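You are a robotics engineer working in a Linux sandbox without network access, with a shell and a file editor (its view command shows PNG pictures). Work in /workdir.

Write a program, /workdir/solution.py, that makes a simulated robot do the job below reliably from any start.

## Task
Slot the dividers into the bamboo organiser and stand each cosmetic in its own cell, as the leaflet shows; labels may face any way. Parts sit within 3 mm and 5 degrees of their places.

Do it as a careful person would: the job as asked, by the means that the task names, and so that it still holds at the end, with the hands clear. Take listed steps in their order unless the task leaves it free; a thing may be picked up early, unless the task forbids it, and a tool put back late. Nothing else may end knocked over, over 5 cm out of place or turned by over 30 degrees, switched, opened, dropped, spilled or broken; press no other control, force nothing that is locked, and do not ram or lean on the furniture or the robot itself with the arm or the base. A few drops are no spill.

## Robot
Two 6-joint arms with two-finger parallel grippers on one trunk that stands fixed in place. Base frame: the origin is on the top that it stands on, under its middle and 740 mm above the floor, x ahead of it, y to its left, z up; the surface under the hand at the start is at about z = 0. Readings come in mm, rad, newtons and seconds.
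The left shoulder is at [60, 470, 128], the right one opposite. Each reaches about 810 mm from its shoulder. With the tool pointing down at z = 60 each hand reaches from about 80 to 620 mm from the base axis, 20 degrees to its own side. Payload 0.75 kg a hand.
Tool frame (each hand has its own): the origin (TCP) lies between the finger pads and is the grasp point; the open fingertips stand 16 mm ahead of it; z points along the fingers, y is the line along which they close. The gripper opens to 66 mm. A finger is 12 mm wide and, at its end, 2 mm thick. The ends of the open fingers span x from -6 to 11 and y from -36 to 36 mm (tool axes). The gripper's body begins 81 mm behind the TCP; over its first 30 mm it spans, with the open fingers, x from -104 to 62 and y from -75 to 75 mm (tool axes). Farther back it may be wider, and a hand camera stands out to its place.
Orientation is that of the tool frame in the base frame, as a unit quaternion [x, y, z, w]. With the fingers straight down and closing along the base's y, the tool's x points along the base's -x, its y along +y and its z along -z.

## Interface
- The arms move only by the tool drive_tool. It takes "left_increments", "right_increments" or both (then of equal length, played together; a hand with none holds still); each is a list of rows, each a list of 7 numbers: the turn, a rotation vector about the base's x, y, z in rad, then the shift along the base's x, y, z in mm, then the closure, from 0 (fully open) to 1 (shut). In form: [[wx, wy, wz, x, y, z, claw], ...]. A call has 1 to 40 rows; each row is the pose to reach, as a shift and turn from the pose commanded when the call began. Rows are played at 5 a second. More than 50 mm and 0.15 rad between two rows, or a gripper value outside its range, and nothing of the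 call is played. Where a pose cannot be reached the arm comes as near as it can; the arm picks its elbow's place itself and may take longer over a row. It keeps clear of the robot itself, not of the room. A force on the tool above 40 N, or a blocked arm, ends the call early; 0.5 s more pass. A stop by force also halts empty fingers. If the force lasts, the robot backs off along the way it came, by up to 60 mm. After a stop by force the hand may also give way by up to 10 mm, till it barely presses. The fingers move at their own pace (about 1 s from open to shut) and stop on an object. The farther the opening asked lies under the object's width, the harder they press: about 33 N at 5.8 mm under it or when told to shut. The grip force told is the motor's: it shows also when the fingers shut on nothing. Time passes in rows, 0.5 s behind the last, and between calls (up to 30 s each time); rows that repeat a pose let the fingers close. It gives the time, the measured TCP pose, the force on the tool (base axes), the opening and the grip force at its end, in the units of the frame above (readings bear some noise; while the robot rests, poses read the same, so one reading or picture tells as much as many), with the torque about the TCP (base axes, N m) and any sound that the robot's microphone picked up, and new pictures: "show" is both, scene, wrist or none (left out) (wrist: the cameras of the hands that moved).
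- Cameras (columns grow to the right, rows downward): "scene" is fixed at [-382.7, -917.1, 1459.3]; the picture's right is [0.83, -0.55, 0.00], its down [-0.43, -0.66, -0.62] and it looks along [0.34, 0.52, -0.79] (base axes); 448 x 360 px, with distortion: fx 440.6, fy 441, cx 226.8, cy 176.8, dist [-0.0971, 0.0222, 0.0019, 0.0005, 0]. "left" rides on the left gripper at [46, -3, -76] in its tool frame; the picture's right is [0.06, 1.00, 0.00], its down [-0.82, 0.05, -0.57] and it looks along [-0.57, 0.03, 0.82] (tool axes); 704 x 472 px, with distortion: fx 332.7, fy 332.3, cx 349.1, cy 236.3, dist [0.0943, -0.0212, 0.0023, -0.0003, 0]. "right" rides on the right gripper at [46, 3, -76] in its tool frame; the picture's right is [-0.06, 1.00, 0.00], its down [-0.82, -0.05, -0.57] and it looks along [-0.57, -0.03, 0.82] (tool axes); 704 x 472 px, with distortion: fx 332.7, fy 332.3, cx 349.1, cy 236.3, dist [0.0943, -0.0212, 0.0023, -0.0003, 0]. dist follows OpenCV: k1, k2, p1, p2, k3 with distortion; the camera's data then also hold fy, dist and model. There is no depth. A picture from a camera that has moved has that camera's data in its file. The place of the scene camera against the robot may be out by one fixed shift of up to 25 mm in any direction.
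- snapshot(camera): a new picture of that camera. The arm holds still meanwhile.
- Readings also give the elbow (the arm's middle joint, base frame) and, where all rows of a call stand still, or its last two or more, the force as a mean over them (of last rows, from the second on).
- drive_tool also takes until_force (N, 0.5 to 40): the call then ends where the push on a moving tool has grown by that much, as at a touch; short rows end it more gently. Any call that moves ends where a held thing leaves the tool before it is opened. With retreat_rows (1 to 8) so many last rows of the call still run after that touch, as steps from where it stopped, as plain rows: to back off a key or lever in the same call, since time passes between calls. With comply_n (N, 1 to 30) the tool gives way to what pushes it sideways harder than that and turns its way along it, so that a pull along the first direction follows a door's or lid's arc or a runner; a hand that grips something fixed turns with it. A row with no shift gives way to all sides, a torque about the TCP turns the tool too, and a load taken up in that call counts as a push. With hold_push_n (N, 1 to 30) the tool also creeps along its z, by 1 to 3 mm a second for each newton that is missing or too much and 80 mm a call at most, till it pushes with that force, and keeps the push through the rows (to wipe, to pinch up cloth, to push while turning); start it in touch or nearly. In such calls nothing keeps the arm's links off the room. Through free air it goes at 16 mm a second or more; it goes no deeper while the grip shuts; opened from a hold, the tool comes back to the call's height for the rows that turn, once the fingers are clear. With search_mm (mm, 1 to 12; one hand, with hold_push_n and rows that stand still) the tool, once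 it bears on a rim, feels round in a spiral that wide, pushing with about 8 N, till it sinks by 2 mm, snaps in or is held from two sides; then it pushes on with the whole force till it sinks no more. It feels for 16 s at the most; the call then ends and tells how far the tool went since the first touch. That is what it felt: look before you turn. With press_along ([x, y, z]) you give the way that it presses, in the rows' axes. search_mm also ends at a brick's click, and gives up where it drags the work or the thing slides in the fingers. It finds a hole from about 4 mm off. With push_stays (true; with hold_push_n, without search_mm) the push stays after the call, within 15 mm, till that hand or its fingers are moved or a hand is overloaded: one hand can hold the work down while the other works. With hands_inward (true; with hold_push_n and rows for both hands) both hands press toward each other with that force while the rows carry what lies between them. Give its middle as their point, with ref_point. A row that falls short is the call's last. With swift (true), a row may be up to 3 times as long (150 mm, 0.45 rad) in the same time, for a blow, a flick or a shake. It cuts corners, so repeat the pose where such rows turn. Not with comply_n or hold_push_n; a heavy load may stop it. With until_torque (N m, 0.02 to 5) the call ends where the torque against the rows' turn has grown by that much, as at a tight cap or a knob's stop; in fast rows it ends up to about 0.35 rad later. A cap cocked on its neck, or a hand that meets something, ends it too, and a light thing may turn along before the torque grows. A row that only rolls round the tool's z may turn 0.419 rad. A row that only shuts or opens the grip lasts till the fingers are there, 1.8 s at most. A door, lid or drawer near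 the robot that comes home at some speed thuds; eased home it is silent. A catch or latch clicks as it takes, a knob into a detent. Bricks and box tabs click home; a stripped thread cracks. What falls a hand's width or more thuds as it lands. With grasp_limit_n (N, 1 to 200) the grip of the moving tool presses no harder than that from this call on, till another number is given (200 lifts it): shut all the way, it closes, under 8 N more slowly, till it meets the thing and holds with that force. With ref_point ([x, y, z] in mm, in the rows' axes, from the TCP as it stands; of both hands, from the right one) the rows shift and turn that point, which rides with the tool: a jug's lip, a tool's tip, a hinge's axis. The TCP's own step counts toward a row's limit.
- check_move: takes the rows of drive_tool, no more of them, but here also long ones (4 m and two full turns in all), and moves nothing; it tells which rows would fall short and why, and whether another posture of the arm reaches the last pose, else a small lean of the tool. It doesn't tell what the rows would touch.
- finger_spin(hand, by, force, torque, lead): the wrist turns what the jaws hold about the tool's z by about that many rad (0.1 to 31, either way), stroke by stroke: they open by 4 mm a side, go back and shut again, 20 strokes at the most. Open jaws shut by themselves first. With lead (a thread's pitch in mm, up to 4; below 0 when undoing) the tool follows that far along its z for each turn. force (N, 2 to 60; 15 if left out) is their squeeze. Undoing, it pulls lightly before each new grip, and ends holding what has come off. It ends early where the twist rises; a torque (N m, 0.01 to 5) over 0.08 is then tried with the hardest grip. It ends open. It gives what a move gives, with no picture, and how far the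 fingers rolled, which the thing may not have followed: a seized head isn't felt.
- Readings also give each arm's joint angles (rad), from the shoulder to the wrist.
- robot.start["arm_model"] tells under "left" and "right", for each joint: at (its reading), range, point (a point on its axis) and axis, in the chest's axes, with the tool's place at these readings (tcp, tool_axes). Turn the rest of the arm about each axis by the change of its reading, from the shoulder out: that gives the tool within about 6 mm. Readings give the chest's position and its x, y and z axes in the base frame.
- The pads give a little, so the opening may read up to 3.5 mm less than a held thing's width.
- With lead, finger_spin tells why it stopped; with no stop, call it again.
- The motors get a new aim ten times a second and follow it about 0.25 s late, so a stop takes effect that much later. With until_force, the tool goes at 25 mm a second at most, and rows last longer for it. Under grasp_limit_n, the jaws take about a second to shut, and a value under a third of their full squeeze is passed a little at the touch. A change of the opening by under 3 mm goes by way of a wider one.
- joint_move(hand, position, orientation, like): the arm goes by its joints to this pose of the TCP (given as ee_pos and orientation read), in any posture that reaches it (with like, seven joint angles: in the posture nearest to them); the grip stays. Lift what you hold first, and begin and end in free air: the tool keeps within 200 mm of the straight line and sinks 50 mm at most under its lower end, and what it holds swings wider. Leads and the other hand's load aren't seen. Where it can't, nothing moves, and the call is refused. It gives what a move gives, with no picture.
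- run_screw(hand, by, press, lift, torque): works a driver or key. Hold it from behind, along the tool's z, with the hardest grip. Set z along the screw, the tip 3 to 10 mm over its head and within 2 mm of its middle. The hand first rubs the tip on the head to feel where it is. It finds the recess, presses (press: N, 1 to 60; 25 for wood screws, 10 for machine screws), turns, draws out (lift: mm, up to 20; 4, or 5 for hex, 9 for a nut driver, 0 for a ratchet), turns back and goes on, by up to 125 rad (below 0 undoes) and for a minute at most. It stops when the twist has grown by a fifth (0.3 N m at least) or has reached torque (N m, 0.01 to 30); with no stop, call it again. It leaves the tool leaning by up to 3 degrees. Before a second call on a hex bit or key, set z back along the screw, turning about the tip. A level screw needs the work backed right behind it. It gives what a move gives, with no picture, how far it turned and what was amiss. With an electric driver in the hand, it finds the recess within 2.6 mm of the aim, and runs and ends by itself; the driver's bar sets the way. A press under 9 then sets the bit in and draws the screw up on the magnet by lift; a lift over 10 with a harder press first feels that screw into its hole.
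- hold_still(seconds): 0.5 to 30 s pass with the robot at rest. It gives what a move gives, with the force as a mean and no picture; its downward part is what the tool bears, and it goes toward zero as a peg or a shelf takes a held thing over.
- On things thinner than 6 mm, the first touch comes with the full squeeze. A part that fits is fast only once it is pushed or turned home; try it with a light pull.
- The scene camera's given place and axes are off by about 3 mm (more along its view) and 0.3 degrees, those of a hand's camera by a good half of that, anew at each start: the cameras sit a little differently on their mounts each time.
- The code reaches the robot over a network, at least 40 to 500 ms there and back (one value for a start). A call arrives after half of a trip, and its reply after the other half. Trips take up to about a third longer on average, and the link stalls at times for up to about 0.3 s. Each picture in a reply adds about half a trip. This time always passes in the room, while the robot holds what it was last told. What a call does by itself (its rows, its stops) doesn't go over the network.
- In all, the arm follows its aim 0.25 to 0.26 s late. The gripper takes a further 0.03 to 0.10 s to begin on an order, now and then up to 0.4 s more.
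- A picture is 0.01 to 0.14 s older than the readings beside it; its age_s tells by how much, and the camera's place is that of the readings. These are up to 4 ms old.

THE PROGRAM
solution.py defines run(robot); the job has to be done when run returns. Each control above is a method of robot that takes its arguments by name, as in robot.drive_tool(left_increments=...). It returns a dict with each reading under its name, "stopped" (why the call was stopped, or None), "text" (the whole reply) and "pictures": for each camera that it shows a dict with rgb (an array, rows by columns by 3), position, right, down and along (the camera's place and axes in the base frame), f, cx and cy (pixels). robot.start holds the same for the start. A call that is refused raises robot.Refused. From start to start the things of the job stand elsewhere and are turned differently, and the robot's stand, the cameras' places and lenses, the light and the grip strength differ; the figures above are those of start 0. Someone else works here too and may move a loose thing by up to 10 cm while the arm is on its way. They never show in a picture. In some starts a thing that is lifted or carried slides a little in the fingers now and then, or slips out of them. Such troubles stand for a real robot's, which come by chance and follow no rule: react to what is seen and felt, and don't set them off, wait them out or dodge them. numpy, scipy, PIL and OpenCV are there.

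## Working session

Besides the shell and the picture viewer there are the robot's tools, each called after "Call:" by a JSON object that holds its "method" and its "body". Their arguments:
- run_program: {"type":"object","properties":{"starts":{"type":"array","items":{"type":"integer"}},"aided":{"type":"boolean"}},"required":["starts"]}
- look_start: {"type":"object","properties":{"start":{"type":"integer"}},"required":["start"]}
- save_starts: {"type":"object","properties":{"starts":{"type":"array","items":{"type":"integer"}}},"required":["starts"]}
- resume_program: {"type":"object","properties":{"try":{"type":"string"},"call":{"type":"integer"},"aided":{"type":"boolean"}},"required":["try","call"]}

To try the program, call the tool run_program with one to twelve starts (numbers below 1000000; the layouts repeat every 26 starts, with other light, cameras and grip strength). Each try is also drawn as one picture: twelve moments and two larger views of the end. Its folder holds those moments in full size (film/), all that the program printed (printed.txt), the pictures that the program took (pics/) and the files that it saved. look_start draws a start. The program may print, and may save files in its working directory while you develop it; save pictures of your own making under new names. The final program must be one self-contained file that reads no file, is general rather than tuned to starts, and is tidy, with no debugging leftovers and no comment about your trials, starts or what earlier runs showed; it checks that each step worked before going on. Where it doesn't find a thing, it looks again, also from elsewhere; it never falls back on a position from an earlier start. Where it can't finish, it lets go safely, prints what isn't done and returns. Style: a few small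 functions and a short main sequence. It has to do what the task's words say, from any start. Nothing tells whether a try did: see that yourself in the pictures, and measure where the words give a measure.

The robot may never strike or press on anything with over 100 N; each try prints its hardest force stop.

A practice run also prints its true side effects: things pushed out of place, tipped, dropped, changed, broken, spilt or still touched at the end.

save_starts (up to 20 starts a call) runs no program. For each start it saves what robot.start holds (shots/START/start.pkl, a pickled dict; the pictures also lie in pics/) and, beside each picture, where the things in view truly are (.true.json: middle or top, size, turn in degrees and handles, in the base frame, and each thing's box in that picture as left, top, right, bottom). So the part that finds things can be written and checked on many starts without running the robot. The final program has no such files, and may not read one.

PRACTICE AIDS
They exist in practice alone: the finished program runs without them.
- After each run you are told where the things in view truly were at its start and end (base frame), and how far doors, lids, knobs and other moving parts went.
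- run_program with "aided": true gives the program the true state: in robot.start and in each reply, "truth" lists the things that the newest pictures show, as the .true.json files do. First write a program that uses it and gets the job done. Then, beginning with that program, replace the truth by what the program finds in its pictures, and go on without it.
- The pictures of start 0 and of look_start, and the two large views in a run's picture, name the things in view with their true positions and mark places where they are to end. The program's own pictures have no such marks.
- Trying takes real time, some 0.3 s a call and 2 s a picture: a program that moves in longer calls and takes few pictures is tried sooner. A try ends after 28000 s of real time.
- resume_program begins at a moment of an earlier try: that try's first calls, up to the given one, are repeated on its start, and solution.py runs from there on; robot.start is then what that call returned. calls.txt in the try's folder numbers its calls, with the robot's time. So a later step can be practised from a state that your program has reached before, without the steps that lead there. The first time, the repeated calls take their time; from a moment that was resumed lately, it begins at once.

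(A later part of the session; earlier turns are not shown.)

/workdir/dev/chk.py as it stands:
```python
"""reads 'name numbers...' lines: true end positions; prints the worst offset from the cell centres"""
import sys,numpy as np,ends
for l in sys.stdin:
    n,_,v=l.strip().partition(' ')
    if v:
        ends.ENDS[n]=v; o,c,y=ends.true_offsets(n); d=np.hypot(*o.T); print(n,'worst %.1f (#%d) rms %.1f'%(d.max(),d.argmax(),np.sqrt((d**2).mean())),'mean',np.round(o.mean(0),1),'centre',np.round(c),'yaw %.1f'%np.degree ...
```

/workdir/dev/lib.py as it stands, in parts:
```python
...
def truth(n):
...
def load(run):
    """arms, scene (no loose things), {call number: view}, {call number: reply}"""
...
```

Call:
{"method": "run_program", "body": {"starts": [223,224,225,226,227,228,229,230,231,232,233,234]}}

```text
start 223: the program ran to its end; ended at 1611 s after 640 calls; force stops 0; side effects: none; picture: runs/029_start223/film.png
truly, at the start (base frame, mm): long divider middle [253.0, 263.0, 26.0], turned -90.0 degrees; long divider middle [307.0, 263.0, 26.0], turned -90.0 degrees; short divider middle [361.0, 263.0, 26.0], turned -90.0 degrees; short divider middle [415.0, 263.0, 26.0], turned -90.0 degrees; short divider middle [469.0, 263.0, 26.0], turned -90.0 degrees; primer bottle middle [386.0, -219.0, 58.0], turned -46.0 degrees; face mist middle [488.0, -94.0, 62.0], turned -139.0 degrees; lip gloss middle [397.0, -297.0, 57.0], turned -90.0 degrees; kabuki brush middle [489.0, 162.0, 54.0], turned 157.0 degrees; red lipstick middle [121.0, -271.0, 38.0], turned 111.0 degrees; pink lipstick middle [174.0, 77.0, 11.0], turned 90.0 degrees; orange lipstick middle [173.0, 138.0, 11.0], turned -92.0 degrees; blush stick middle [276.0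, -387.0, 14.0], turned 179.0 degrees; blue nail varnish middle [571.0, -283.0, 37.0], turned -141.0 degrees; green nail varnish middle [227.0, -20.0, 45.0], turned -101.0 degrees; yellow nail varnish middle [492.0, -326.0, 45.0], turned 20.0 degrees
truly, at the end (base frame, mm): long divider middle [365.0, 22.0, 34.0], turned -91.0 degrees; long divider middle [321.0, 22.0, 34.0], turned -91.0 degrees; short divider middle [344.0, 65.0, 34.0], turned 179.0 degrees; short divider middle [343.0, 22.0, 34.0], turned 0.0 degrees; short divider middle [343.0, -22.0, 34.0], turned -1.0 degrees; primer bottle middle [388.0, 88.0, 66.0], turned -47.0 degrees; face mist middle [388.0, 44.0, 70.0], turned -128.0 degrees; lip gloss middle [387.0, 1.0, 65.0], turned -76.0 degrees; kabuki brush middle [387.0, -43.0, 62.0], turned 38.0 degrees; red lipstick middle [345.0, 88.0, 54.0], turned -85.0 degrees; pink lipstick middle [344.0, 45.0, 54.0], turned -17.0 degrees; orange lipstick middle [342.0, 0.0, 54.0], turned 164.0 degrees; blush stick middle [343.0, -43.0, 51.0], turned 71.0 degrees; blue nail varnish middle [300.0, 89.0, 53.0], turned -142.0 degrees; green nail varnish middle [298.0, 45.0, 53.0], turned -12.0 degrees; yellow nail varnish middle [298.0, 2.0, 53.0], turned -176.0 degrees
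Trouble: the blush stick is not where it was
Done.

start 224: the program ran to its end; ended at 1307 s after 551 calls; force stops 0; side effects: none; picture: runs/029_start224/film.png
truly, at the start (base frame, mm): long divider middle [203.0, 313.0, 26.0], turned -90.0 degrees; long divider middle [257.0, 313.0, 26.0], turned -90.0 degrees; short divider middle [311.0, 313.0, 26.0], turned -90.0 degrees; short divider middle [365.0, 313.0, 26.0], turned -90.0 degrees; short divider middle [419.0, 313.0, 26.0], turned -90.0 degrees; primer bottle middle [259.0, -182.0, 58.0], turned 3.0 degrees; face mist middle [422.0, -321.0, 54.0], turned 73.0 degrees; lip gloss middle [347.0, -247.0, 57.0], turned -90.0 degrees; kabuki brush middle [119.0, -161.0, 46.0], turned -67.0 degrees; red lipstick middle [399.0, 144.0, 46.0], turned -41.0 degrees; pink lipstick middle [62.0, -198.0, 38.0], turned -100.0 degrees; orange lipstick middle [380.0, -57.0, 46.0], turned 95.0 degrees; blush stick middle [499.0, -239.0, 35.0], turned -49.0 degrees; blue nail varnish middle [427.0, -128.0, 45.0], turned -172.0 degrees; green nail varnish middle [424.0, -37.0, 45.0], turned 100.0 degrees; yellow nail varnish middle [280.0, -105.0, 45.0], turned 87.0 degrees
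truly, at the end (base frame, mm): long divider middle [262.0, 71.0, 34.0], turned -90.0 degrees; long divider middle [306.0, 71.0, 34.0], turned -90.0 degrees; short divider middle [284.0, 115.0, 34.0], turned 0.0 degrees; short divider middle [283.0, 71.0, 34.0], turned 0.0 degrees; short divider middle [284.0, 27.0, 34.0], turned 0.0 degrees; primer bottle middle [328.0, 137.0, 66.0], turned 47.0 degrees; face mist middle [328.0, 94.0, 70.0], turned -122.0 degrees; lip gloss middle [328.0, 51.0, 65.0], turned -75.0 degrees; kabuki brush middle [327.0, 4.0, 62.0], turned 157.0 degrees; red lipstick middle [283.0, 137.0, 54.0], turned 155.0 degrees; pink lipstick middle [282.0, 94.0, 54.0], turned -100.0 degrees; orange lipstick middle [282.0, 50.0, 54.0], turned 109.0 degrees; blush stick middle [282.0, 7.0, 51.0], turned -18.0 degrees; blue nail varnish middle [240.0, 137.0, 53.0], turned -142.0 degrees; green nail varnish middle [241.0, 94.0, 53.0], turned 129.0 degrees; yellow nail varnish middle [239.0, 51.0, 53.0], turned -93.0 degrees
Done.

start 225: the program ran to its end; ended at 1163 s after 534 calls; force stops 0; side effects: none; picture: runs/029_start225/film.png
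truly, at the start (base frame, mm): long divider middle [253.0, 263.0, 26.0], turned -90.0 degrees; long divider middle [307.0, 263.0, 26.0], turned -90.0 degrees; short divider middle [361.0, 263.0, 26.0], turned -90.0 degrees; short divider middle [415.0, 263.0, 26.0], turned -90.0 degrees; short divider middle [469.0, 263.0, 26.0], turned -90.0 degrees; primer bottle middle [491.0, -29.0, 58.0], turned -105.0 degrees; face mist middle [456.0, 55.0, 62.0], turned -4.0 degrees; lip gloss middle [397.0, -297.0, 57.0], turned -90.0 degrees; kabuki brush middle [265.0, -122.0, 54.0], turned -70.0 degrees; red lipstick middle [178.0, 104.0, 38.0], turned -74.0 degrees; pink lipstick middle [141.0, -106.0, 38.0], turned 21.0 degrees; orange lipstick middle [436.0, -267.0, 46.0], turned 160.0 degrees; blush stick middle [283.0, -197.0, 43.0], turned 88.0 degrees; blue nail varnish middle [359.0, -389.0, 31.0], turned 18.0 degrees; green nail varnish middle [176.0, -333.0, 37.0], turned 157.0 degrees; yellow nail varnish middle [412.0, -390.0, 34.0], turned -12.0 degrees
truly, at the end (base frame, mm): long divider middle [359.0, 22.0, 34.0], turned 89.0 degrees; long divider middle [314.0, 23.0, 34.0], turned -91.0 degrees; short divider middle [337.0, 66.0, 34.0], turned -1.0 degrees; short divider middle [336.0, 22.0, 34.0], turned 0.0 degrees; short divider middle [336.0, -21.0, 34.0], turned -1.0 degrees; primer bottle middle [380.0, 88.0, 66.0], turned -91.0 degrees; face mist middle [380.0, 43.0, 70.0], turned -34.0 degrees; lip gloss middle [380.0, 0.0, 65.0], turned -61.0 degrees; kabuki brush middle [380.0, -43.0, 62.0], turned -41.0 degrees; red lipstick middle [336.0, 89.0, 54.0], turned 136.0 degrees; pink lipstick middle [336.0, 44.0, 54.0], turned 4.0 degrees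; orange lipstick middle [335.0, 2.0, 54.0], turned 160.0 degrees; blush stick middle [336.0, -43.0, 51.0], turned 103.0 degrees; blue nail varnish middle [294.0, 89.0, 53.0], turned 131.0 degrees; green nail varnish middle [293.0, 45.0, 53.0], turned -23.0 degrees; yellow nail varnish middle [293.0, 0.0, 53.0], turned 76.0 degrees
Done.

start 226: the program ran to its end; ended at 1408 s after 584 calls; force stops 0; side effects: none; picture: runs/029_start226/film.png
truly, at the start (base frame, mm): long divider middle [253.0, 213.0, 26.0], turned -90.0 degrees; long divider middle [307.0, 213.0, 26.0], turned -90.0 degrees; short divider middle [361.0, 213.0, 26.0], turned -90.0 degrees; short divider middle [415.0, 213.0, 26.0], turned -90.0 degrees; short divider middle [469.0, 213.0, 26.0], turned -90.0 degrees; primer bottle middle [246.0, -279.0, 58.0], turned 0.0 degrees; face mist middle [150.0, -32.0, 54.0], turned -128.0 degrees; lip gloss middle [397.0, -347.0, 57.0], turned -90.0 degrees; kabuki brush middle [258.0, -193.0, 54.0], turned 153.0 degrees; red lipstick middle [146.0, -253.0, 38.0], turned 80.0 degrees; pink lipstick middle [527.0, -344.0, 38.0], turned -112.0 degrees; orange lipstick middle [360.0, -222.0, 46.0], turned -105.0 degrees; blush stick middle [406.0, -249.0, 43.0], turned -13.0 degrees; blue nail varnish middle [343.0, -362.0, 45.0], turned 136.0 degrees; green nail varnish middle [446.0, -191.0, 45.0], turned -29.0 degrees; yellow nail varnish middle [241.0, -419.0, 37.0], turned -45.0 degrees
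truly, at the end (base frame, mm): long divider middle [360.0, -30.0, 34.0], turned 90.0 degrees; long divider middle [316.0, -30.0, 34.0], turned -90.0 degrees; short divider middle [337.0, 13.0, 34.0], turned 0.0 degrees; short divider middle [338.0, -74.0, 34.0], turned 0.0 degrees; short divider middle [337.0, -31.0, 34.0], turned 0.0 degrees; primer bottle middle [381.0, 36.0, 66.0], turned 0.0 degrees; face mist middle [381.0, -8.0, 70.0], turned 68.0 degrees; lip gloss middle [380.0, -51.0, 65.0], turned 135.0 degrees; kabuki brush middle [382.0, -94.0, 62.0], turned 177.0 degrees; red lipstick middle [338.0, 38.0, 54.0], turned -138.0 degrees; pink lipstick middle [337.0, -6.0, 54.0], turned 7.0 degrees; orange lipstick middle [339.0, -52.0, 54.0], turned -74.0 degrees; blush stick middle [336.0, -95.0, 51.0], turned 149.0 degrees; blue nail varnish middle [292.0, 38.0, 53.0], turned -59.0 degrees; green nail varnish middle [294.0, -7.0, 53.0], turned -44.0 degrees; yellow nail varnish middle [292.0, -51.0, 53.0], turned 135.0 degrees
Done.

start 227: the program ran to its end; ended at 1316 s after 598 calls; force stops 0; side effects: none; picture: runs/029_start227/film.png
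truly, at the start (base frame, mm): long divider middle [253.0, 313.0, 26.0], turned -90.0 degrees; long divider middle [307.0, 313.0, 26.0], turned -90.0 degrees; short divider middle [361.0, 313.0, 26.0], turned -90.0 degrees; short divider middle [415.0, 313.0, 26.0], turned -90.0 degrees; short divider middle [469.0, 313.0, 26.0], turned -90.0 degrees; primer bottle middle [250.0, -364.0, 16.0], turned -1.0 degrees; face mist middle [202.0, 33.0, 54.0], turned 102.0 degrees; lip gloss middle [397.0, -247.0, 57.0], turned -90.0 degrees; kabuki brush middle [121.0, 71.0, 46.0], turned 146.0 degrees; red lipstick middle [364.0, -187.0, 46.0], turned -112.0 degrees; pink lipstick middle [454.0, -204.0, 46.0], turned -105.0 degrees; orange lipstick middle [164.0, 201.0, 38.0], turned -33.0 degrees; blush stick middle [163.0, -24.0, 35.0], turned 52.0 degrees; blue nail varnish middle [484.0, -53.0, 45.0], turned 118.0 degrees; green nail varnish middle [232.0, -126.0, 45.0], turned -38.0 degrees; yellow nail varnish middle [473.0, 37.0, 45.0], turned 104.0 degrees
truly, at the end (base frame, mm): long divider middle [365.0, 69.0, 34.0], turned -90.0 degrees; long divider middle [321.0, 69.0, 34.0], turned -90.0 degrees; short divider middle [344.0, 112.0, 34.0], turned 180.0 degrees; short divider middle [343.0, 68.0, 34.0], turned 0.0 degrees; short divider middle [344.0, 24.0, 34.0], turned 180.0 degrees; primer bottle middle [388.0, 135.0, 66.0], turned 75.0 degrees; face mist middle [388.0, 90.0, 70.0], turned -91.0 degrees; lip gloss middle [387.0, 47.0, 65.0], turned -76.0 degrees; kabuki brush middle [388.0, 3.0, 62.0], turned -94.0 degrees; red lipstick middle [342.0, 134.0, 54.0], turned -81.0 degrees; pink lipstick middle [343.0, 91.0, 54.0], turned -121.0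 degrees; orange lipstick middle [344.0, 47.0, 54.0], turned 56.0 degrees; blush stick middle [341.0, 3.0, 51.0], turned -127.0 degrees; blue nail varnish middle [297.0, 135.0, 53.0], turned 89.0 degrees; green nail varnish middle [300.0, 90.0, 53.0], turned -38.0 degrees; yellow nail varnish middle [300.0, 48.0, 53.0], turned -136.0 degrees
Done.

start 228: the program ran to its end; ended at 1220 s after 559 calls; force stops 0; side effects: none; picture: runs/029_start228/film.png
truly, at the start (base frame, mm): long divider middle [253.0, 313.0, 26.0], turned -90.0 degrees; long divider middle [307.0, 313.0, 26.0], turned -90.0 degrees; short divider middle [361.0, 313.0, 26.0], turned -90.0 degrees; short divider middle [415.0, 313.0, 26.0], turned -90.0 degrees; short divider middle [469.0, 313.0, 26.0], turned -90.0 degrees; primer bottle middle [159.0, -12.0, 50.0], turned -8.0 degrees; face mist middle [503.0, -255.0, 62.0], turned -112.0 degrees; lip gloss middle [397.0, -247.0, 57.0], turned -90.0 degrees; kabuki brush middle [414.0, -62.0, 54.0], turned -151.0 degrees; red lipstick middle [468.0, -55.0, 46.0], turned 12.0 degrees; pink lipstick middle [92.0, 121.0, 11.0], turned -84.0 degrees; orange lipstick middle [567.0, -200.0, 38.0], turned 50.0 degrees; blush stick middle [173.0, -300.0, 35.0], turned -30.0 degrees; blue nail varnish middle [186.0, -238.0, 37.0], turned -160.0 degrees; green nail varnish middle [158.0, 149.0, 14.0], turned -101.0 degrees; yellow nail varnish middle [396.0, -189.0, 45.0], turned 158.0 degrees
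truly, at the end (base frame, mm): long divider middle [322.0, 67.0, 34.0], turned 90.0 degrees; long divider middle [366.0, 67.0, 34.0], turned 90.0 degrees; short divider middle [344.0, 67.0, 34.0], turned -180.0 degrees; short divider middle [343.0, 110.0, 34.0], turned -180.0 degrees; short divider middle [344.0, 22.0, 34.0], turned 180.0 degrees; primer bottle middle [388.0, 133.0, 66.0], turned -8.0 degrees; face mist middle [389.0, 88.0, 70.0], turned -97.0 degrees; lip gloss middle [388.0, 45.0, 65.0], turned -75.0 degrees; kabuki brush middle [389.0, 2.0, 62.0], turned -150.0 degrees; red lipstick middle [342.0, 133.0, 54.0], turned 57.0 degrees; pink lipstick middle [344.0, 88.0, 54.0], turned 129.0 degrees; orange lipstick middle [344.0, 44.0, 54.0], turned 35.0 degrees; blush stick middle [344.0, 1.0, 51.0], turned -15.0 degrees; blue nail varnish middle [300.0, 132.0, 53.0], turned 20.0 degrees; green nail varnish middle [301.0, 89.0, 53.0], turned 145.0 degrees; yellow nail varnish middle [299.0, 46.0, 53.0], turned -7.0 degrees
Trouble: the lip gloss is not where it was
Done.

start 229: the program ran to its end; ended at 1574 s after 622 calls; force stops 0; side effects: none; picture: runs/029_start229/film.png
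truly, at the start (base frame, mm): long divider middle [203.0, 313.0, 26.0], turned -90.0 degrees; long divider middle [257.0, 313.0, 26.0], turned -90.0 degrees; short divider middle [311.0, 313.0, 26.0], turned -90.0 degrees; short divider middle [365.0, 313.0, 26.0], turned -90.0 degrees; short divider middle [419.0, 313.0, 26.0], turned -90.0 degrees; primer bottle middle [142.0, -349.0, 50.0], turned 38.0 degrees; face mist middle [448.0, 16.0, 62.0], turned 113.0 degrees; lip gloss middle [347.0, -247.0, 57.0], turned -90.0 degrees; kabuki brush middle [399.0, -241.0, 54.0], turned 14.0 degrees; red lipstick middle [269.0, -236.0, 46.0], turned -177.0 degrees; pink lipstick middle [264.0, -125.0, 46.0], turned -72.0 degrees; orange lipstick middle [400.0, 177.0, 46.0], turned 166.0 degrees; blush stick middle [122.0, -146.0, 14.0], turned -93.0 degrees; blue nail varnish middle [316.0, -162.0, 45.0], turned 37.0 degrees; green nail varnish middle [116.0, 159.0, 37.0], turned -6.0 degrees; yellow nail varnish middle [64.0, -260.0, 37.0], turned 43.0 degrees
truly, at the end (base frame, mm): long divider middle [315.0, 69.0, 34.0], turned 89.0 degrees; long divider middle [271.0, 70.0, 34.0], turned -91.0 degrees; short divider middle [294.0, 113.0, 34.0], turned -1.0 degrees; short divider middle [292.0, 26.0, 34.0], turned -1.0 degrees; short divider middle [292.0, 70.0, 34.0], turned 179.0 degrees; primer bottle middle [338.0, 136.0, 66.0], turned -160.0 degrees; face mist middle [337.0, 92.0, 70.0], turned 80.0 degrees; lip gloss middle [336.0, 48.0, 65.0], turned -77.0 degrees; kabuki brush middle [335.0, 4.0, 62.0], turned -122.0 degrees; red lipstick middle [293.0, 136.0, 54.0], turned -163.0 degrees; pink lipstick middle [293.0, 93.0, 54.0], turned 106.0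 degrees; orange lipstick middle [291.0, 47.0, 54.0], turned 58.0 degrees; blush stick middle [291.0, 5.0, 51.0], turned 110.0 degrees; blue nail varnish middle [249.0, 137.0, 53.0], turned 67.0 degrees; green nail varnish middle [250.0, 95.0, 53.0], turned -97.0 degrees; yellow nail varnish middle [247.0, 49.0, 53.0], turned -155.0 degrees
Done.

start 230: the program ran to its end; ended at 1064 s after 480 calls; force stops 0; side effects: none; picture: runs/029_start230/film.png
truly, at the start (base frame, mm): long divider middle [253.0, 313.0, 26.0], turned -90.0 degrees; long divider middle [307.0, 313.0, 26.0], turned -90.0 degrees; short divider middle [361.0, 313.0, 26.0], turned -90.0 degrees; short divider middle [415.0, 313.0, 26.0], turned -90.0 degrees; short divider middle [469.0, 313.0, 26.0], turned -90.0 degrees; primer bottle middle [527.0, -264.0, 50.0], turned 116.0 degrees; face mist middle [489.0, 46.0, 62.0], turned 39.0 degrees; lip gloss middle [397.0, -247.0, 57.0], turned -90.0 degrees; kabuki brush middle [287.0, -336.0, 46.0], turned 83.0 degrees; red lipstick middle [447.0, -4.0, 46.0], turned 18.0 degrees; pink lipstick middle [234.0, 75.0, 46.0], turned -143.0 degrees; orange lipstick middle [153.0, 105.0, 38.0], turned -179.0 degrees; blue nail varnish middle [338.0, -63.0, 45.0], turned -166.0 degrees; green nail varnish middle [71.0, -218.0, 37.0], turned 137.0 degrees; yellow nail varnish middle [327.0, -181.0, 45.0], turned 73.0 degrees; bamboo organiser middle [345.0, 68.0, 28.0], turned -90.0 degrees
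truly, at the end (base frame, mm): long divider middle [322.0, 70.0, 34.0], turned -90.0 degrees; long divider middle [366.0, 70.0, 34.0], turned 90.0 degrees; short divider middle [343.0, 114.0, 34.0], turned 180.0 degrees; short divider middle [344.0, 26.0, 34.0], turned 0.0 degrees; short divider middle [343.0, 70.0, 34.0], turned 180.0 degrees; primer bottle middle [388.0, 138.0, 66.0], turned -154.0 degrees; face mist middle [388.0, 94.0, 70.0], turned 8.0 degrees; lip gloss middle [388.0, 49.0, 65.0], turned -75.0 degrees; kabuki brush middle [387.0, 5.0, 62.0], turned 143.0 degrees; red lipstick middle [343.0, 137.0, 54.0], turned 2.0 degrees; pink lipstick middle [345.0, 93.0, 54.0], turned 127.0 degrees; orange lipstick middle [344.0, 47.0, 54.0], turned 165.0 degrees; blush stick middle [343.0, 4.0, 51.0], turned -111.0 degrees; blue nail varnish middle [300.0, 136.0, 53.0], turned -136.0 degrees; green nail varnish middle [299.0, 93.0, 53.0], turned 137.0 degrees; yellow nail varnish middle [300.0, 49.0, 53.0], turned -108.0 degrees
Done.

start 231: the program ran to its end; ended at 1227 s after 501 calls; force stops 0; side effects: none; picture: runs/029_start231/film.png
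truly, at the start (base frame, mm): long divider middle [203.0, 263.0, 26.0], turned -90.0 degrees; long divider middle [257.0, 263.0, 26.0], turned -90.0 degrees; short divider middle [311.0, 263.0, 26.0], turned -90.0 degrees; short divider middle [365.0, 263.0, 26.0], turned -90.0 degrees; short divider middle [419.0, 263.0, 26.0], turned -90.0 degrees; primer bottle middle [82.0, -354.0, 50.0], turned -105.0 degrees; face mist middle [254.0, -117.0, 62.0], turned -160.0 degrees; lip gloss middle [347.0, -297.0, 57.0], turned -90.0 degrees; kabuki brush middle [380.0, -183.0, 54.0], turned 77.0 degrees; red lipstick middle [150.0, -300.0, 38.0], turned -38.0 degrees; pink lipstick middle [124.0, -247.0, 11.0], turned 91.0 degrees; orange lipstick middle [208.0, -331.0, 46.0], turned -116.0 degrees; blush stick middle [90.0, -85.0, 35.0], turned -51.0 degrees; blue nail varnish middle [403.0, -290.0, 45.0], turned -150.0 degrees; green nail varnish middle [249.0, -168.0, 45.0], turned -12.0 degrees; yellow nail varnish middle [108.0, -60.0, 14.0], turned -96.0 degrees
truly, at the end (base frame, mm): long divider middle [272.0, 15.0, 34.0], turned -91.0 degrees; long divider middle [316.0, 15.0, 34.0], turned -91.0 degrees; short divider middle [295.0, 58.0, 34.0], turned -1.0 degrees; short divider middle [294.0, 14.0, 34.0], turned -1.0 degrees; short divider middle [294.0, -30.0, 34.0], turned -1.0 degrees; primer bottle middle [337.0, 81.0, 66.0], turned 44.0 degrees; face mist middle [338.0, 37.0, 70.0], turned -146.0 degrees; lip gloss middle [337.0, -6.0, 65.0], turned -61.0 degrees; kabuki brush middle [338.0, -49.0, 62.0], turned 105.0 degrees; red lipstick middle [293.0, 81.0, 54.0], turned 97.0 degrees; pink lipstick middle [295.0, 38.0, 54.0], turned -15.0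 degrees; orange lipstick middle [293.0, -6.0, 54.0], turned 64.0 degrees; blush stick middle [292.0, -50.0, 51.0], turned 175.0 degrees; blue nail varnish middle [251.0, 82.0, 53.0], turned 31.0 degrees; green nail varnish middle [250.0, 37.0, 53.0], turned 167.0 degrees; yellow nail varnish middle [250.0, -6.0, 53.0], turned 143.0 degrees
Done.

start 232: the program ran to its end; ended at 1463 s after 692 calls; force stops 0; side effects: none; picture: runs/029_start232/film.png
truly, at the start (base frame, mm): long divider middle [253.0, 263.0, 26.0], turned -90.0 degrees; long divider middle [307.0, 263.0, 26.0], turned -90.0 degrees; short divider middle [361.0, 263.0, 26.0], turned -90.0 degrees; short divider middle [415.0, 263.0, 26.0], turned -90.0 degrees; short divider middle [469.0, 263.0, 26.0], turned -90.0 degrees; primer bottle middle [432.0, -378.0, 50.0], turned -24.0 degrees; face mist middle [501.0, -6.0, 62.0], turned 10.0 degrees; lip gloss middle [397.0, -297.0, 57.0], turned -90.0 degrees; kabuki brush middle [472.0, -95.0, 54.0], turned 171.0 degrees; red lipstick middle [472.0, -316.0, 46.0], turned 20.0 degrees; pink lipstick middle [296.0, -114.0, 46.0], turned 151.0 degrees; orange lipstick middle [268.0, -298.0, 46.0], turned -54.0 degrees; blush stick middle [147.0, -354.0, 35.0], turned 101.0 degrees; blue nail varnish middle [442.0, -265.0, 45.0], turned -174.0 degrees; green nail varnish middle [201.0, 57.0, 37.0], turned 168.0 degrees; yellow nail varnish middle [298.0, -208.0, 45.0], turned -179.0 degrees
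truly, at the end (base frame, mm): long divider middle [356.0, 38.0, 34.0], turned -88.0 degrees; long divider middle [312.0, 36.0, 34.0], turned 92.0 degrees; short divider middle [332.0, 80.0, 34.0], turned -178.0 degrees; short divider middle [334.0, 37.0, 34.0], turned -178.0 degrees; short divider middle [335.0, -7.0, 34.0], turned 2.0 degrees; primer bottle middle [375.0, 105.0, 66.0], turned 143.0 degrees; face mist middle [376.0, 60.0, 70.0], turned 28.0 degrees; lip gloss middle [378.0, 19.0, 65.0], turned -73.0 degrees; kabuki brush middle [380.0, -26.0, 62.0], turned -126.0 degrees; red lipstick middle [332.0, 104.0, 54.0], turned 112.0 degrees; pink lipstick middle [332.0, 59.0, 54.0], turned 153.0 degrees; orange lipstick middle [334.0, 16.0, 54.0], turned -52.0 degrees; blush stick middle [336.0, -28.0, 51.0], turned -92.0 degrees; blue nail varnish middle [286.0, 101.0, 53.0], turned -22.0 degrees; green nail varnish middle [289.0, 58.0, 53.0], turned 169.0 degrees; yellow nail varnish middle [290.0, 14.0, 53.0], turned -12.0 degrees
Trouble: the left arm stopped short (out of reach)
Done.

start 233: the program ran to its end; ended at 1011 s after 463 calls; force stops 0; side effects: none; picture: runs/029_start233/film.png
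truly, at the start (base frame, mm): long divider middle [203.0, 313.0, 26.0], turned -90.0 degrees; long divider middle [257.0, 313.0, 26.0], turned -90.0 degrees; short divider middle [311.0, 313.0, 26.0], turned -90.0 degrees; short divider middle [365.0, 313.0, 26.0], turned -90.0 degrees; short divider middle [419.0, 313.0, 26.0], turned -90.0 degrees; lip gloss middle [347.0, -247.0, 57.0], turned -90.0 degrees; kabuki brush middle [151.0, 81.0, 46.0], turned -21.0 degrees; red lipstick middle [445.0, -70.0, 46.0], turned -67.0 degrees; pink lipstick middle [443.0, -263.0, 46.0], turned -91.0 degrees; orange lipstick middle [230.0, -186.0, 46.0], turned 171.0 degrees; blush stick middle [435.0, -134.0, 43.0], turned 164.0 degrees; blue nail varnish middle [351.0, -330.0, 37.0], turned -30.0 degrees; yellow nail varnish middle [110.0, 19.0, 37.0], turned -174.0 degrees; bamboo organiser middle [295.0, 68.0, 28.0], turned -90.0 degrees; purple felt board middle [315.0, 68.0, 10.0], turned -90.0 degrees; organiser leaflet middle [585.0, 68.0, 133.0], turned -90.0 degrees
truly, at the end (base frame, mm): long divider middle [278.0, 71.0, 34.0], turned 89.0 degrees; long divider middle [322.0, 71.0, 34.0], turned 89.0 degrees; short divider middle [301.0, 115.0, 34.0], turned 180.0 degrees; short divider middle [299.0, 27.0, 34.0], turned 178.0 degrees; short divider middle [300.0, 71.0, 34.0], turned 178.0 degrees; primer bottle middle [346.0, 137.0, 66.0], turned -74.0 degrees; face mist middle [345.0, 92.0, 70.0], turned -167.0 degrees; lip gloss middle [343.0, 48.0, 65.0], turned -76.0 degrees; kabuki brush middle [342.0, 5.0, 62.0], turned 144.0 degrees; red lipstick middle [300.0, 136.0, 54.0], turned -38.0 degrees; pink lipstick middle [301.0, 93.0, 54.0], turned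 -48.0 degrees; orange lipstick middle [298.0, 49.0, 54.0], turned -10.0 degrees; blush stick middle [298.0, 5.0, 51.0], turned 161.0 degrees; blue nail varnish middle [258.0, 139.0, 53.0], turned 119.0 degrees; green nail varnish middle [256.0, 96.0, 53.0], turned -110.0 degrees; yellow nail varnish middle [255.0, 49.0, 53.0], turned 4.0 degrees
Done.

start 234: the program ran to its end; ended at 1444 s after 638 calls; force stops 0; side effects: none; picture: runs/029_start234/film.png
truly, at the start (base frame, mm): long divider middle [203.0, 263.0, 26.0], turned -90.0 degrees; long divider middle [257.0, 263.0, 26.0], turned -90.0 degrees; short divider middle [311.0, 263.0, 26.0], turned -90.0 degrees; short divider middle [365.0, 263.0, 26.0], turned -90.0 degrees; short divider middle [419.0, 263.0, 26.0], turned -90.0 degrees; primer bottle middle [329.0, -229.0, 58.0], turned 86.0 degrees; face mist middle [216.0, -402.0, 54.0], turned 23.0 degrees; lip gloss middle [347.0, -297.0, 57.0], turned -90.0 degrees; kabuki brush middle [116.0, -39.0, 46.0], turned -19.0 degrees; red lipstick middle [108.0, -104.0, 38.0], turned 119.0 degrees; pink lipstick middle [157.0, 74.0, 38.0], turned 67.0 degrees; orange lipstick middle [188.0, 123.0, 46.0], turned -39.0 degrees; blush stick middle [247.0, -174.0, 43.0], turned -34.0 degrees; blue nail varnish middle [97.0, -261.0, 14.0], turned -93.0 degrees; green nail varnish middle [432.0, -302.0, 45.0], turned 120.0 degrees; yellow nail varnish middle [333.0, -151.0, 45.0], turned 14.0 degrees
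truly, at the end (base frame, mm): long divider middle [312.0, 24.0, 34.0], turned -89.0 degrees; long divider middle [268.0, 23.0, 34.0], turned 91.0 degrees; short divider middle [291.0, 23.0, 34.0], turned -180.0 degrees; short divider middle [289.0, 67.0, 34.0], turned 1.0 degrees; short divider middle [291.0, -21.0, 34.0], turned 0.0 degrees; primer bottle middle [333.0, 91.0, 66.0], turned -63.0 degrees; face mist middle [334.0, 45.0, 70.0], turned -173.0 degrees; lip gloss middle [336.0, 3.0, 65.0], turned -59.0 degrees; kabuki brush middle [335.0, -40.0, 62.0], turned 118.0 degrees; red lipstick middle [288.0, 89.0, 54.0], turned -120.0 degrees; pink lipstick middle [291.0, 44.0, 54.0], turned 8.0 degrees; orange lipstick middle [290.0, 2.0, 54.0], turned -53.0 degrees; blush stick middle [291.0, -42.0, 51.0], turned -18.0 degrees; blue nail varnish middle [245.0, 89.0, 53.0], turned -177.0 degrees; green nail varnish middle [245.0, 46.0, 53.0], turned -60.0 degrees; yellow nail varnish middle [246.0, 2.0, 53.0], turned -166.0 degrees
Done.
```

```bash
cd /workdir/dev; export OMP_NUM_THREADS=1 OPENBLAS_NUM_THREADS=1; cat > ends029.txt <<E
223 365 22 321 22 344 65 343 22 343 -22 388 88 388 44 387 1 387 -43 345 88 344 45 342 0 343 -43 300 89 298 45 298 2
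224 262 71 306 71 284 115 283 71 284 27 328 137 328 94 328 51 327 4 283 137 282 94 282 50 282 7 240 137 241 94 239 51
225 359 22 314 23 337 66 336 22 336 -21 380 88 380 43 380 0 380 -43 336 89 336 44 335 2 336 -43 294 89 293 45 293 0
226 360 -30 316 -30 337 13 338 -74 337 -31 381 36 381 -8 380 -51 382 -94 338 38 337 -6 339 -52 336 -95 292 38 294 -7 292 -51
227 365 69 321 69 344 112 343 68 344 24 388 135 388 90 387 47 388 3 342 134 343 91 344 47 341 3 297 135 300 90 300 48
228 322 67 366 67 344 67 343 110 344 22 388 133 389 88 388 45 389 2 342 133 344 88 344 44 344 1 300 132 301 89 299 46
229 315 69 271 70 294 113 292 26 292 70 338 136 337 92 336 48 335 4 293 136 293 93 291 47 291 5 249 137 250 95 247 49
230 322 70 366 70 343 114 344 26 343 70 388 138 388 94 388 49 387 5 343 137 345 93 344 47 343 4 300 136 299 93 300 49
231 272 15 316 15 295 58 294 14 294 -30 337 81 338 37 337 -6 338 -49 293 81 295 38 293 -6 292 -50 251 82 250 37 250 -6
232 356 38 312 36 332 80 334 37 335 -7 375 105 376 60 378 19 380 -26 332 104 332 59 334 16 336 -28 286 101 289 58 290 14
233 278 71 322 71 301 115 299 27 300 71 346 137 345 92 343 48 342 5 300 136 301 93 298 49 298 5 258 139 256 96 255 49
234 312 24 268 23 291 23 289 67 291 -21 333 91 334 45 336 3 335 -40 288 89 291 44 290 2 291 -42 245 89 245 46 246 2
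E
python chk.py < ends029.txt; cmp ../solution.py ../runs/029_start232/solution.py && echo same; ls ../runs/029_start232/pics/*.png | sed 's/.*\///;s/.png//' | tr '\n' ' '; echo; ls ../runs/029_start223/pics/*.png | sed 's/.*\///;s/.png//' | tr '\n' ' '
```

```text
223 worst 2.1 (#10) rms 1.3 mean [0. 1.] centre [343.  22.] yaw -0.5
224 worst 2.7 (#7) rms 1.7 mean [-0.5  0.8] centre [284.  71.] yaw 0.0
225 worst 1.9 (#6) rms 1.1 mean [-0.2  0.2] centre [336.  22.] yaw -0.8
226 worst 3.0 (#8) rms 2.1 mean [-0.4  1.5] centre [338. -30.] yaw 0.5
227 worst 2.5 (#7) rms 1.4 mean [-0.3  0.4] centre [343.  68.] yaw 0.0
228 worst 2.1 (#10) rms 1.2 mean [0.3 0.2] centre [344.  67.] yaw 0.5
229 worst 2.5 (#9) rms 1.5 mean [-0.6  1. ] centre [293.  70.] yaw -1.3
230 worst 1.9 (#0) rms 1.4 mean [0.2 0.8] centre [344.  70.] yaw 0.5
231 worst 3.0 (#3) rms 1.9 mean [-0.6  1.4] centre [294.  14.] yaw -0.5
232 worst 2.6 (#2) rms 1.4 mean [-0.5  0.9] centre [334.  37.] yaw 2.1
233 worst 2.2 (#9) rms 1.3 mean [-0.3  0.3] centre [300.  71.] yaw -1.0
234 worst 1.9 (#9) rms 1.4 mean [-0.   0.6] centre [290.  23.] yaw 1.3
same
000_left 000_right 000_scene 004_left 006_left 009_left 011_left 014_left 016_left 019_left 025_right 027_right 030_right 032_right 035_right 038_right 040_right 043_right 045_right 052_left 061_right 062_left 072_right 073_left 075_right 076_left 090_right 091_left 093_right 094_left 110_right 111_left 113_right 114_left 135_right 136_left 138_right 139_left 157_right 158_left 161_right 162_left 177_right 178_left 180_right 181_left 197_right 198_left 200_right 201_left 216_left 218_left 220_left 222_left 225_left 227_left 229_left 233_right 236_right 238_right 240_right 242_right 244_right 247_right 249_right 251_right 256_left 263_right 264_left 273_right 274_left 281_right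 282_left 286_left 293_right 294_left 312_right 313_left 315_right 316_left 330_right 331_left 333_right 334_left 352_right 353_left 361_right 362_left 366_left 376_right 377_left 393_right 394_left 402_right 403_left 407_left 417_right 418_left 425_right 426_left 432_right 433_left 437_left 442_right 443_left 464_right 465_left 474_right 475_left 480_right 488_left 489_right 499_left 500_right 503_right 510_left 511_right 520_left 521_right 524_right 529_left 530_right 537_left 538_right 541_right 547_left 548_right 559_left 560_right 565_right 573_left 574_right 584_left 585_right 589_right 595_left 596_right 605_left 606_right 611_right 619_left 620_right 629_left 630_right 633_right 640_left 641_right 650_left 651_right 655_right 665_left 666_right 673_left 674_right 678_right 685_left 686_right 692_left 693_right 697_right 703_left 704_right 711_left 712_right 718_left 720_left 722_left 724_left 727_left 729_left 731_left 735_right 737_right 739_right 741_right 743_right 745_right 747_right 749_right 751_right 
000_left 000_right 000_scene 004_left 006_left 009_left 011_left 014_left 016_left 019_left 025_right 027_right 030_right 032_right 035_right 038_right 040_right 043_right 045_right 052_left 062_right 063_left 076_right 077_left 086_right 087_left 091_left 097_right 098_left 113_right 114_left 121_right 122_left 127_left 137_right 138_left 153_right 154_left 161_right 163_left 167_left 177_right 178_left 186_right 187_left 195_right 196_left 201_left 207_right 208_left 225_right 226_left 237_right 238_left 243_right 250_left 251_right 261_left 262_right 265_right 273_left 274_right 287_left 288_right 293_right 300_left 301_right 314_left 315_right 321_left 328_right 329_left 336_right 337_left 342_right 351_left 352_right 359_left 360_right 365_right 372_left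 373_right 382_left 383_right 389_left 397_right 398_left 405_right 406_left 409_left 418_right 419_left 425_right 426_left 432_right 440_left 441_right 454_left 455_right 461_left 468_right 469_left 481_right 482_left 487_right 494_left 495_right 501_left 502_right 505_right 511_left 513_left 515_left 517_left 519_left 522_left 524_left 528_right 530_right 532_right 534_right 536_right 538_right 540_right 542_right 544_right 549_right 557_left 558_right 565_left 566_right 570_right 578_left 579_right 586_left 587_right 591_right 598_left 599_right 611_left 612_right 617_left 624_right 625_left 634_right 635_left 640_right 647_left 648_right 657_left 658_right 664_left 667_left 669_left 671_left 673_left 675_left 677_left 681_right 683_right 685_right 687_right 689_right 691_right 693_right 695_right 697_right 
```

View /workdir/runs/029_start232/film.png

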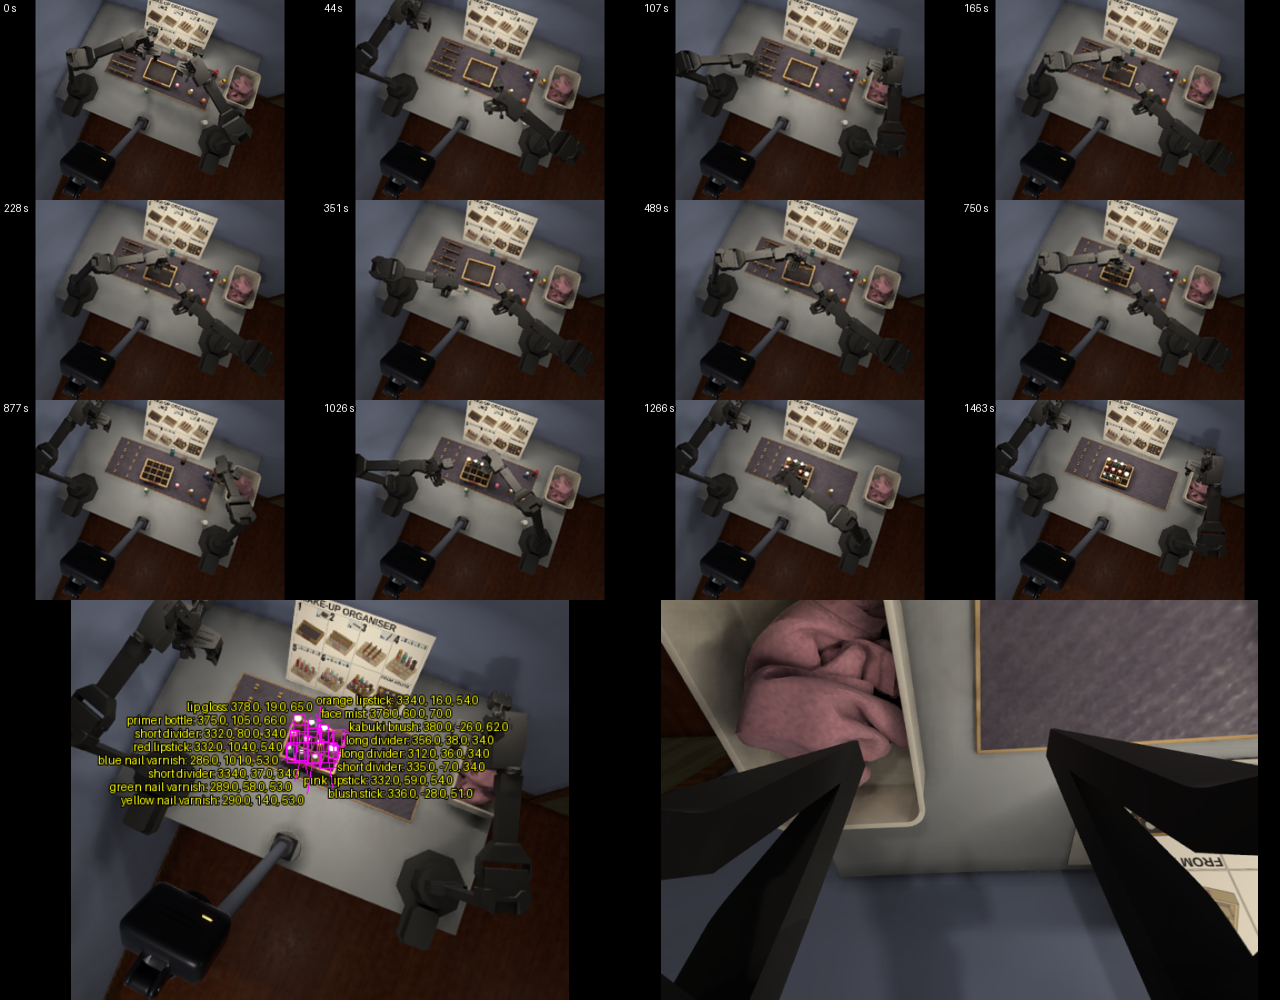

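```bash
cd /workdir; python -c "
import json,glob
for f in glob.glob('shots/212/pics/*.true.json'):
    for t in json.load(open(f))['things']:
        if 'organiser' in t['name'] or 'primer' in t['name']: print(f,t)
"; for n in 226 231 224; do tail -1 runs/029_start$n/calls.txt; done
cat > solution.py <<'E'
import json
def run(robot):
    seen = [robot.start.get("truth")]
    for camera in ("scene", "left", "right"):
        seen.append(robot.snapshot(camera=camera).get("truth"))
    json.dump(seen, open("truth.json", "w"), default=str)
E
```

```text
shots/212/pics/000_scene.true.json {'name': 'primer bottle', 'centre': [291.0, -259.0, 58.0], 'size': [32.0, 32.0, 100.0], 'yaw': 120.0, 'tilt': 0, 'foot_top_z': [8.0, 108.0], 'box': [273, 222, 288, 255]}
shots/212/pics/000_scene.true.json {'name': 'bamboo organiser', 'centre': [295.0, 68.0, 28.0], 'size': [188.0, 144.0, 40.0], 'yaw': -90.0, 'tilt': 0, 'foot_top_z': [8.0, 48.0], 'box': [193, 148, 244, 204]}
shots/212/pics/000_right.true.json {'name': 'primer bottle', 'centre': [291.0, -259.0, 58.0], 'size': [32.0, 32.0, 100.0], 'yaw': 120.0, 'tilt': 0, 'foot_top_z': [8.0, 108.0], 'box': [111, 4, 229, 89]}
shots/212/pics/000_right.true.json {'name': 'bamboo organiser', 'centre': [295.0, 68.0, 28.0], 'size': [188.0, 144.0, 40.0], 'yaw': -90.0, 'tilt': 0, 'foot_top_z': [8.0, 48.0], 'box': [501, -13, 722, 140]}
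shots/212/pics/000_left.true.json {'name': 'primer bottle', 'centre': [291.0, -259.0, 58.0], 'size': [32.0, 32.0, 100.0], 'yaw': 120.0, 'tilt': 0, 'foot_top_z': [8.0, 108.0]}
shots/212/pics/000_left.true.json {'name': 'bamboo organiser', 'centre': [295.0, 68.0, 28.0], 'size': [188.0, 144.0, 40.0], 'yaw': -90.0, 'tilt': 0, 'foot_top_z': [8.0, 48.0], 'box': [110, -8, 431, 131]}
584 1408.4 s drive_tool
501 1227.2 s drive_tool
551 1307.0 s drive_tool
```

```bash
cd /workdir && cat solution.py | head -30 && ls runs | tail -20
```

```text
import json
def run(robot):
    seen = [robot.start.get("truth")]
    for camera in ("scene", "left", "right"):
        seen.append(robot.snapshot(camera=camera).get("truth"))
    json.dump(seen, open("truth.json", "w"), default=str)
026_start219
026_start220
026_start221
026_start222
028_start200
028_start209
028_start210
028_start216
029_start223
029_start224
029_start225
029_start226
029_start227
029_start228
029_start229
029_start230
029_start231
029_start232
029_start233
029_start234
```

Call:
{"method": "resume_program", "body": {"try": "029_start226", "call": 584, "aided": true}}

```text
start 226: the program ran to its end; ended at 1409 s after 3 calls; force stops 0; side effects: none; picture: runs/030_start226/film.png
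truly, at the start (base frame, mm): long divider middle [253.0, 213.0, 26.0], turned -90.0 degrees; long divider middle [307.0, 213.0, 26.0], turned -90.0 degrees; short divider middle [361.0, 213.0, 26.0], turned -90.0 degrees; short divider middle [415.0, 213.0, 26.0], turned -90.0 degrees; short divider middle [469.0, 213.0, 26.0], turned -90.0 degrees; primer bottle middle [246.0, -279.0, 58.0], turned 0.0 degrees; face mist middle [150.0, -32.0, 54.0], turned -128.0 degrees; lip gloss middle [397.0, -347.0, 57.0], turned -90.0 degrees; kabuki brush middle [258.0, -193.0, 54.0], turned 153.0 degrees; red lipstick middle [146.0, -253.0, 38.0], turned 80.0 degrees; pink lipstick middle [527.0, -344.0, 38.0], turned -112.0 degrees; orange lipstick middle [360.0, -222.0, 46.0], turned -105.0 degrees; blush stick middle [406.0, -249.0, 43.0], turned -13.0 degrees; blue nail varnish middle [343.0, -362.0, 45.0], turned 136.0 degrees; green nail varnish middle [446.0, -191.0, 45.0], turned -29.0 degrees; yellow nail varnish middle [241.0, -419.0, 37.0], turned -45.0 degrees
truly, at the end (base frame, mm): long divider middle [360.0, -30.0, 34.0], turned 90.0 degrees; long divider middle [316.0, -30.0, 34.0], turned -90.0 degrees; short divider middle [337.0, 13.0, 34.0], turned 0.0 degrees; short divider middle [338.0, -74.0, 34.0], turned 0.0 degrees; short divider middle [337.0, -31.0, 34.0], turned 0.0 degrees; primer bottle middle [381.0, 36.0, 66.0], turned 0.0 degrees; face mist middle [381.0, -8.0, 70.0], turned 68.0 degrees; lip gloss middle [380.0, -51.0, 65.0], turned 135.0 degrees; kabuki brush middle [382.0, -94.0, 62.0], turned 177.0 degrees; red lipstick middle [338.0, 38.0, 54.0], turned -138.0 degrees; pink lipstick middle [337.0, -6.0, 54.0], turned 7.0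 degrees; orange lipstick middle [339.0, -52.0, 54.0], turned -74.0 degrees; blush stick middle [336.0, -95.0, 51.0], turned 149.0 degrees; blue nail varnish middle [292.0, 38.0, 53.0], turned -59.0 degrees; green nail varnish middle [294.0, -7.0, 53.0], turned -44.0 degrees; yellow nail varnish middle [292.0, -51.0, 53.0], turned 135.0 degrees
```

```bash
cd /workdir && ls runs/030_start226; python - <<'E'
import json
d=json.load(open('runs/030_start226/truth.json'))
for s in d:
    if not s: print(None); continue
    if isinstance(s,dict):
        print(s.keys())
    for t in s:
        if 'organ' in str(t): print(t)
    print('--')
E
```

```text
calls.txt
film
film.png
pics
printed.txt
solution.py
truth.json
--
--
--
--
```

Call:
{"method": "resume_program", "body": {"try": "029_start231", "call": 501, "aided": true}}

```text
start 231: the program ran to its end; ended at 1228 s after 3 calls; force stops 0; side effects: none; picture: runs/031_start231/film.png
truly, at the start (base frame, mm): long divider middle [203.0, 263.0, 26.0], turned -90.0 degrees; long divider middle [257.0, 263.0, 26.0], turned -90.0 degrees; short divider middle [311.0, 263.0, 26.0], turned -90.0 degrees; short divider middle [365.0, 263.0, 26.0], turned -90.0 degrees; short divider middle [419.0, 263.0, 26.0], turned -90.0 degrees; primer bottle middle [82.0, -354.0, 50.0], turned -105.0 degrees; face mist middle [254.0, -117.0, 62.0], turned -160.0 degrees; lip gloss middle [347.0, -297.0, 57.0], turned -90.0 degrees; kabuki brush middle [380.0, -183.0, 54.0], turned 77.0 degrees; red lipstick middle [150.0, -300.0, 38.0], turned -38.0 degrees; pink lipstick middle [124.0, -247.0, 11.0], turned 91.0 degrees; orange lipstick middle [208.0, -331.0, 46.0], turned -116.0 degrees;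 blush stick middle [90.0, -85.0, 35.0], turned -51.0 degrees; blue nail varnish middle [403.0, -290.0, 45.0], turned -150.0 degrees; green nail varnish middle [249.0, -168.0, 45.0], turned -12.0 degrees; yellow nail varnish middle [108.0, -60.0, 14.0], turned -96.0 degrees
truly, at the end (base frame, mm): long divider middle [272.0, 15.0, 34.0], turned -91.0 degrees; long divider middle [316.0, 15.0, 34.0], turned -91.0 degrees; short divider middle [295.0, 58.0, 34.0], turned -1.0 degrees; short divider middle [294.0, 14.0, 34.0], turned -1.0 degrees; short divider middle [294.0, -30.0, 34.0], turned -1.0 degrees; primer bottle middle [337.0, 81.0, 66.0], turned 44.0 degrees; face mist middle [338.0, 37.0, 70.0], turned -146.0 degrees; lip gloss middle [337.0, -6.0, 65.0], turned -61.0 degrees; kabuki brush middle [338.0, -49.0, 62.0], turned 105.0 degrees; red lipstick middle [293.0, 81.0, 54.0], turned 97.0 degrees; pink lipstick middle [295.0, 38.0, 54.0], turned -15.0 degrees; orange lipstick middle [293.0, -6.0, 54.0], turned 64.0 degrees; blush stick middle [292.0, -50.0, 51.0], turned 175.0 degrees; blue nail varnish middle [251.0, 82.0, 53.0], turned 31.0 degrees; green nail varnish middle [250.0, 37.0, 53.0], turned 167.0 degrees; yellow nail varnish middle [250.0, -6.0, 53.0], turned 143.0 degrees
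```

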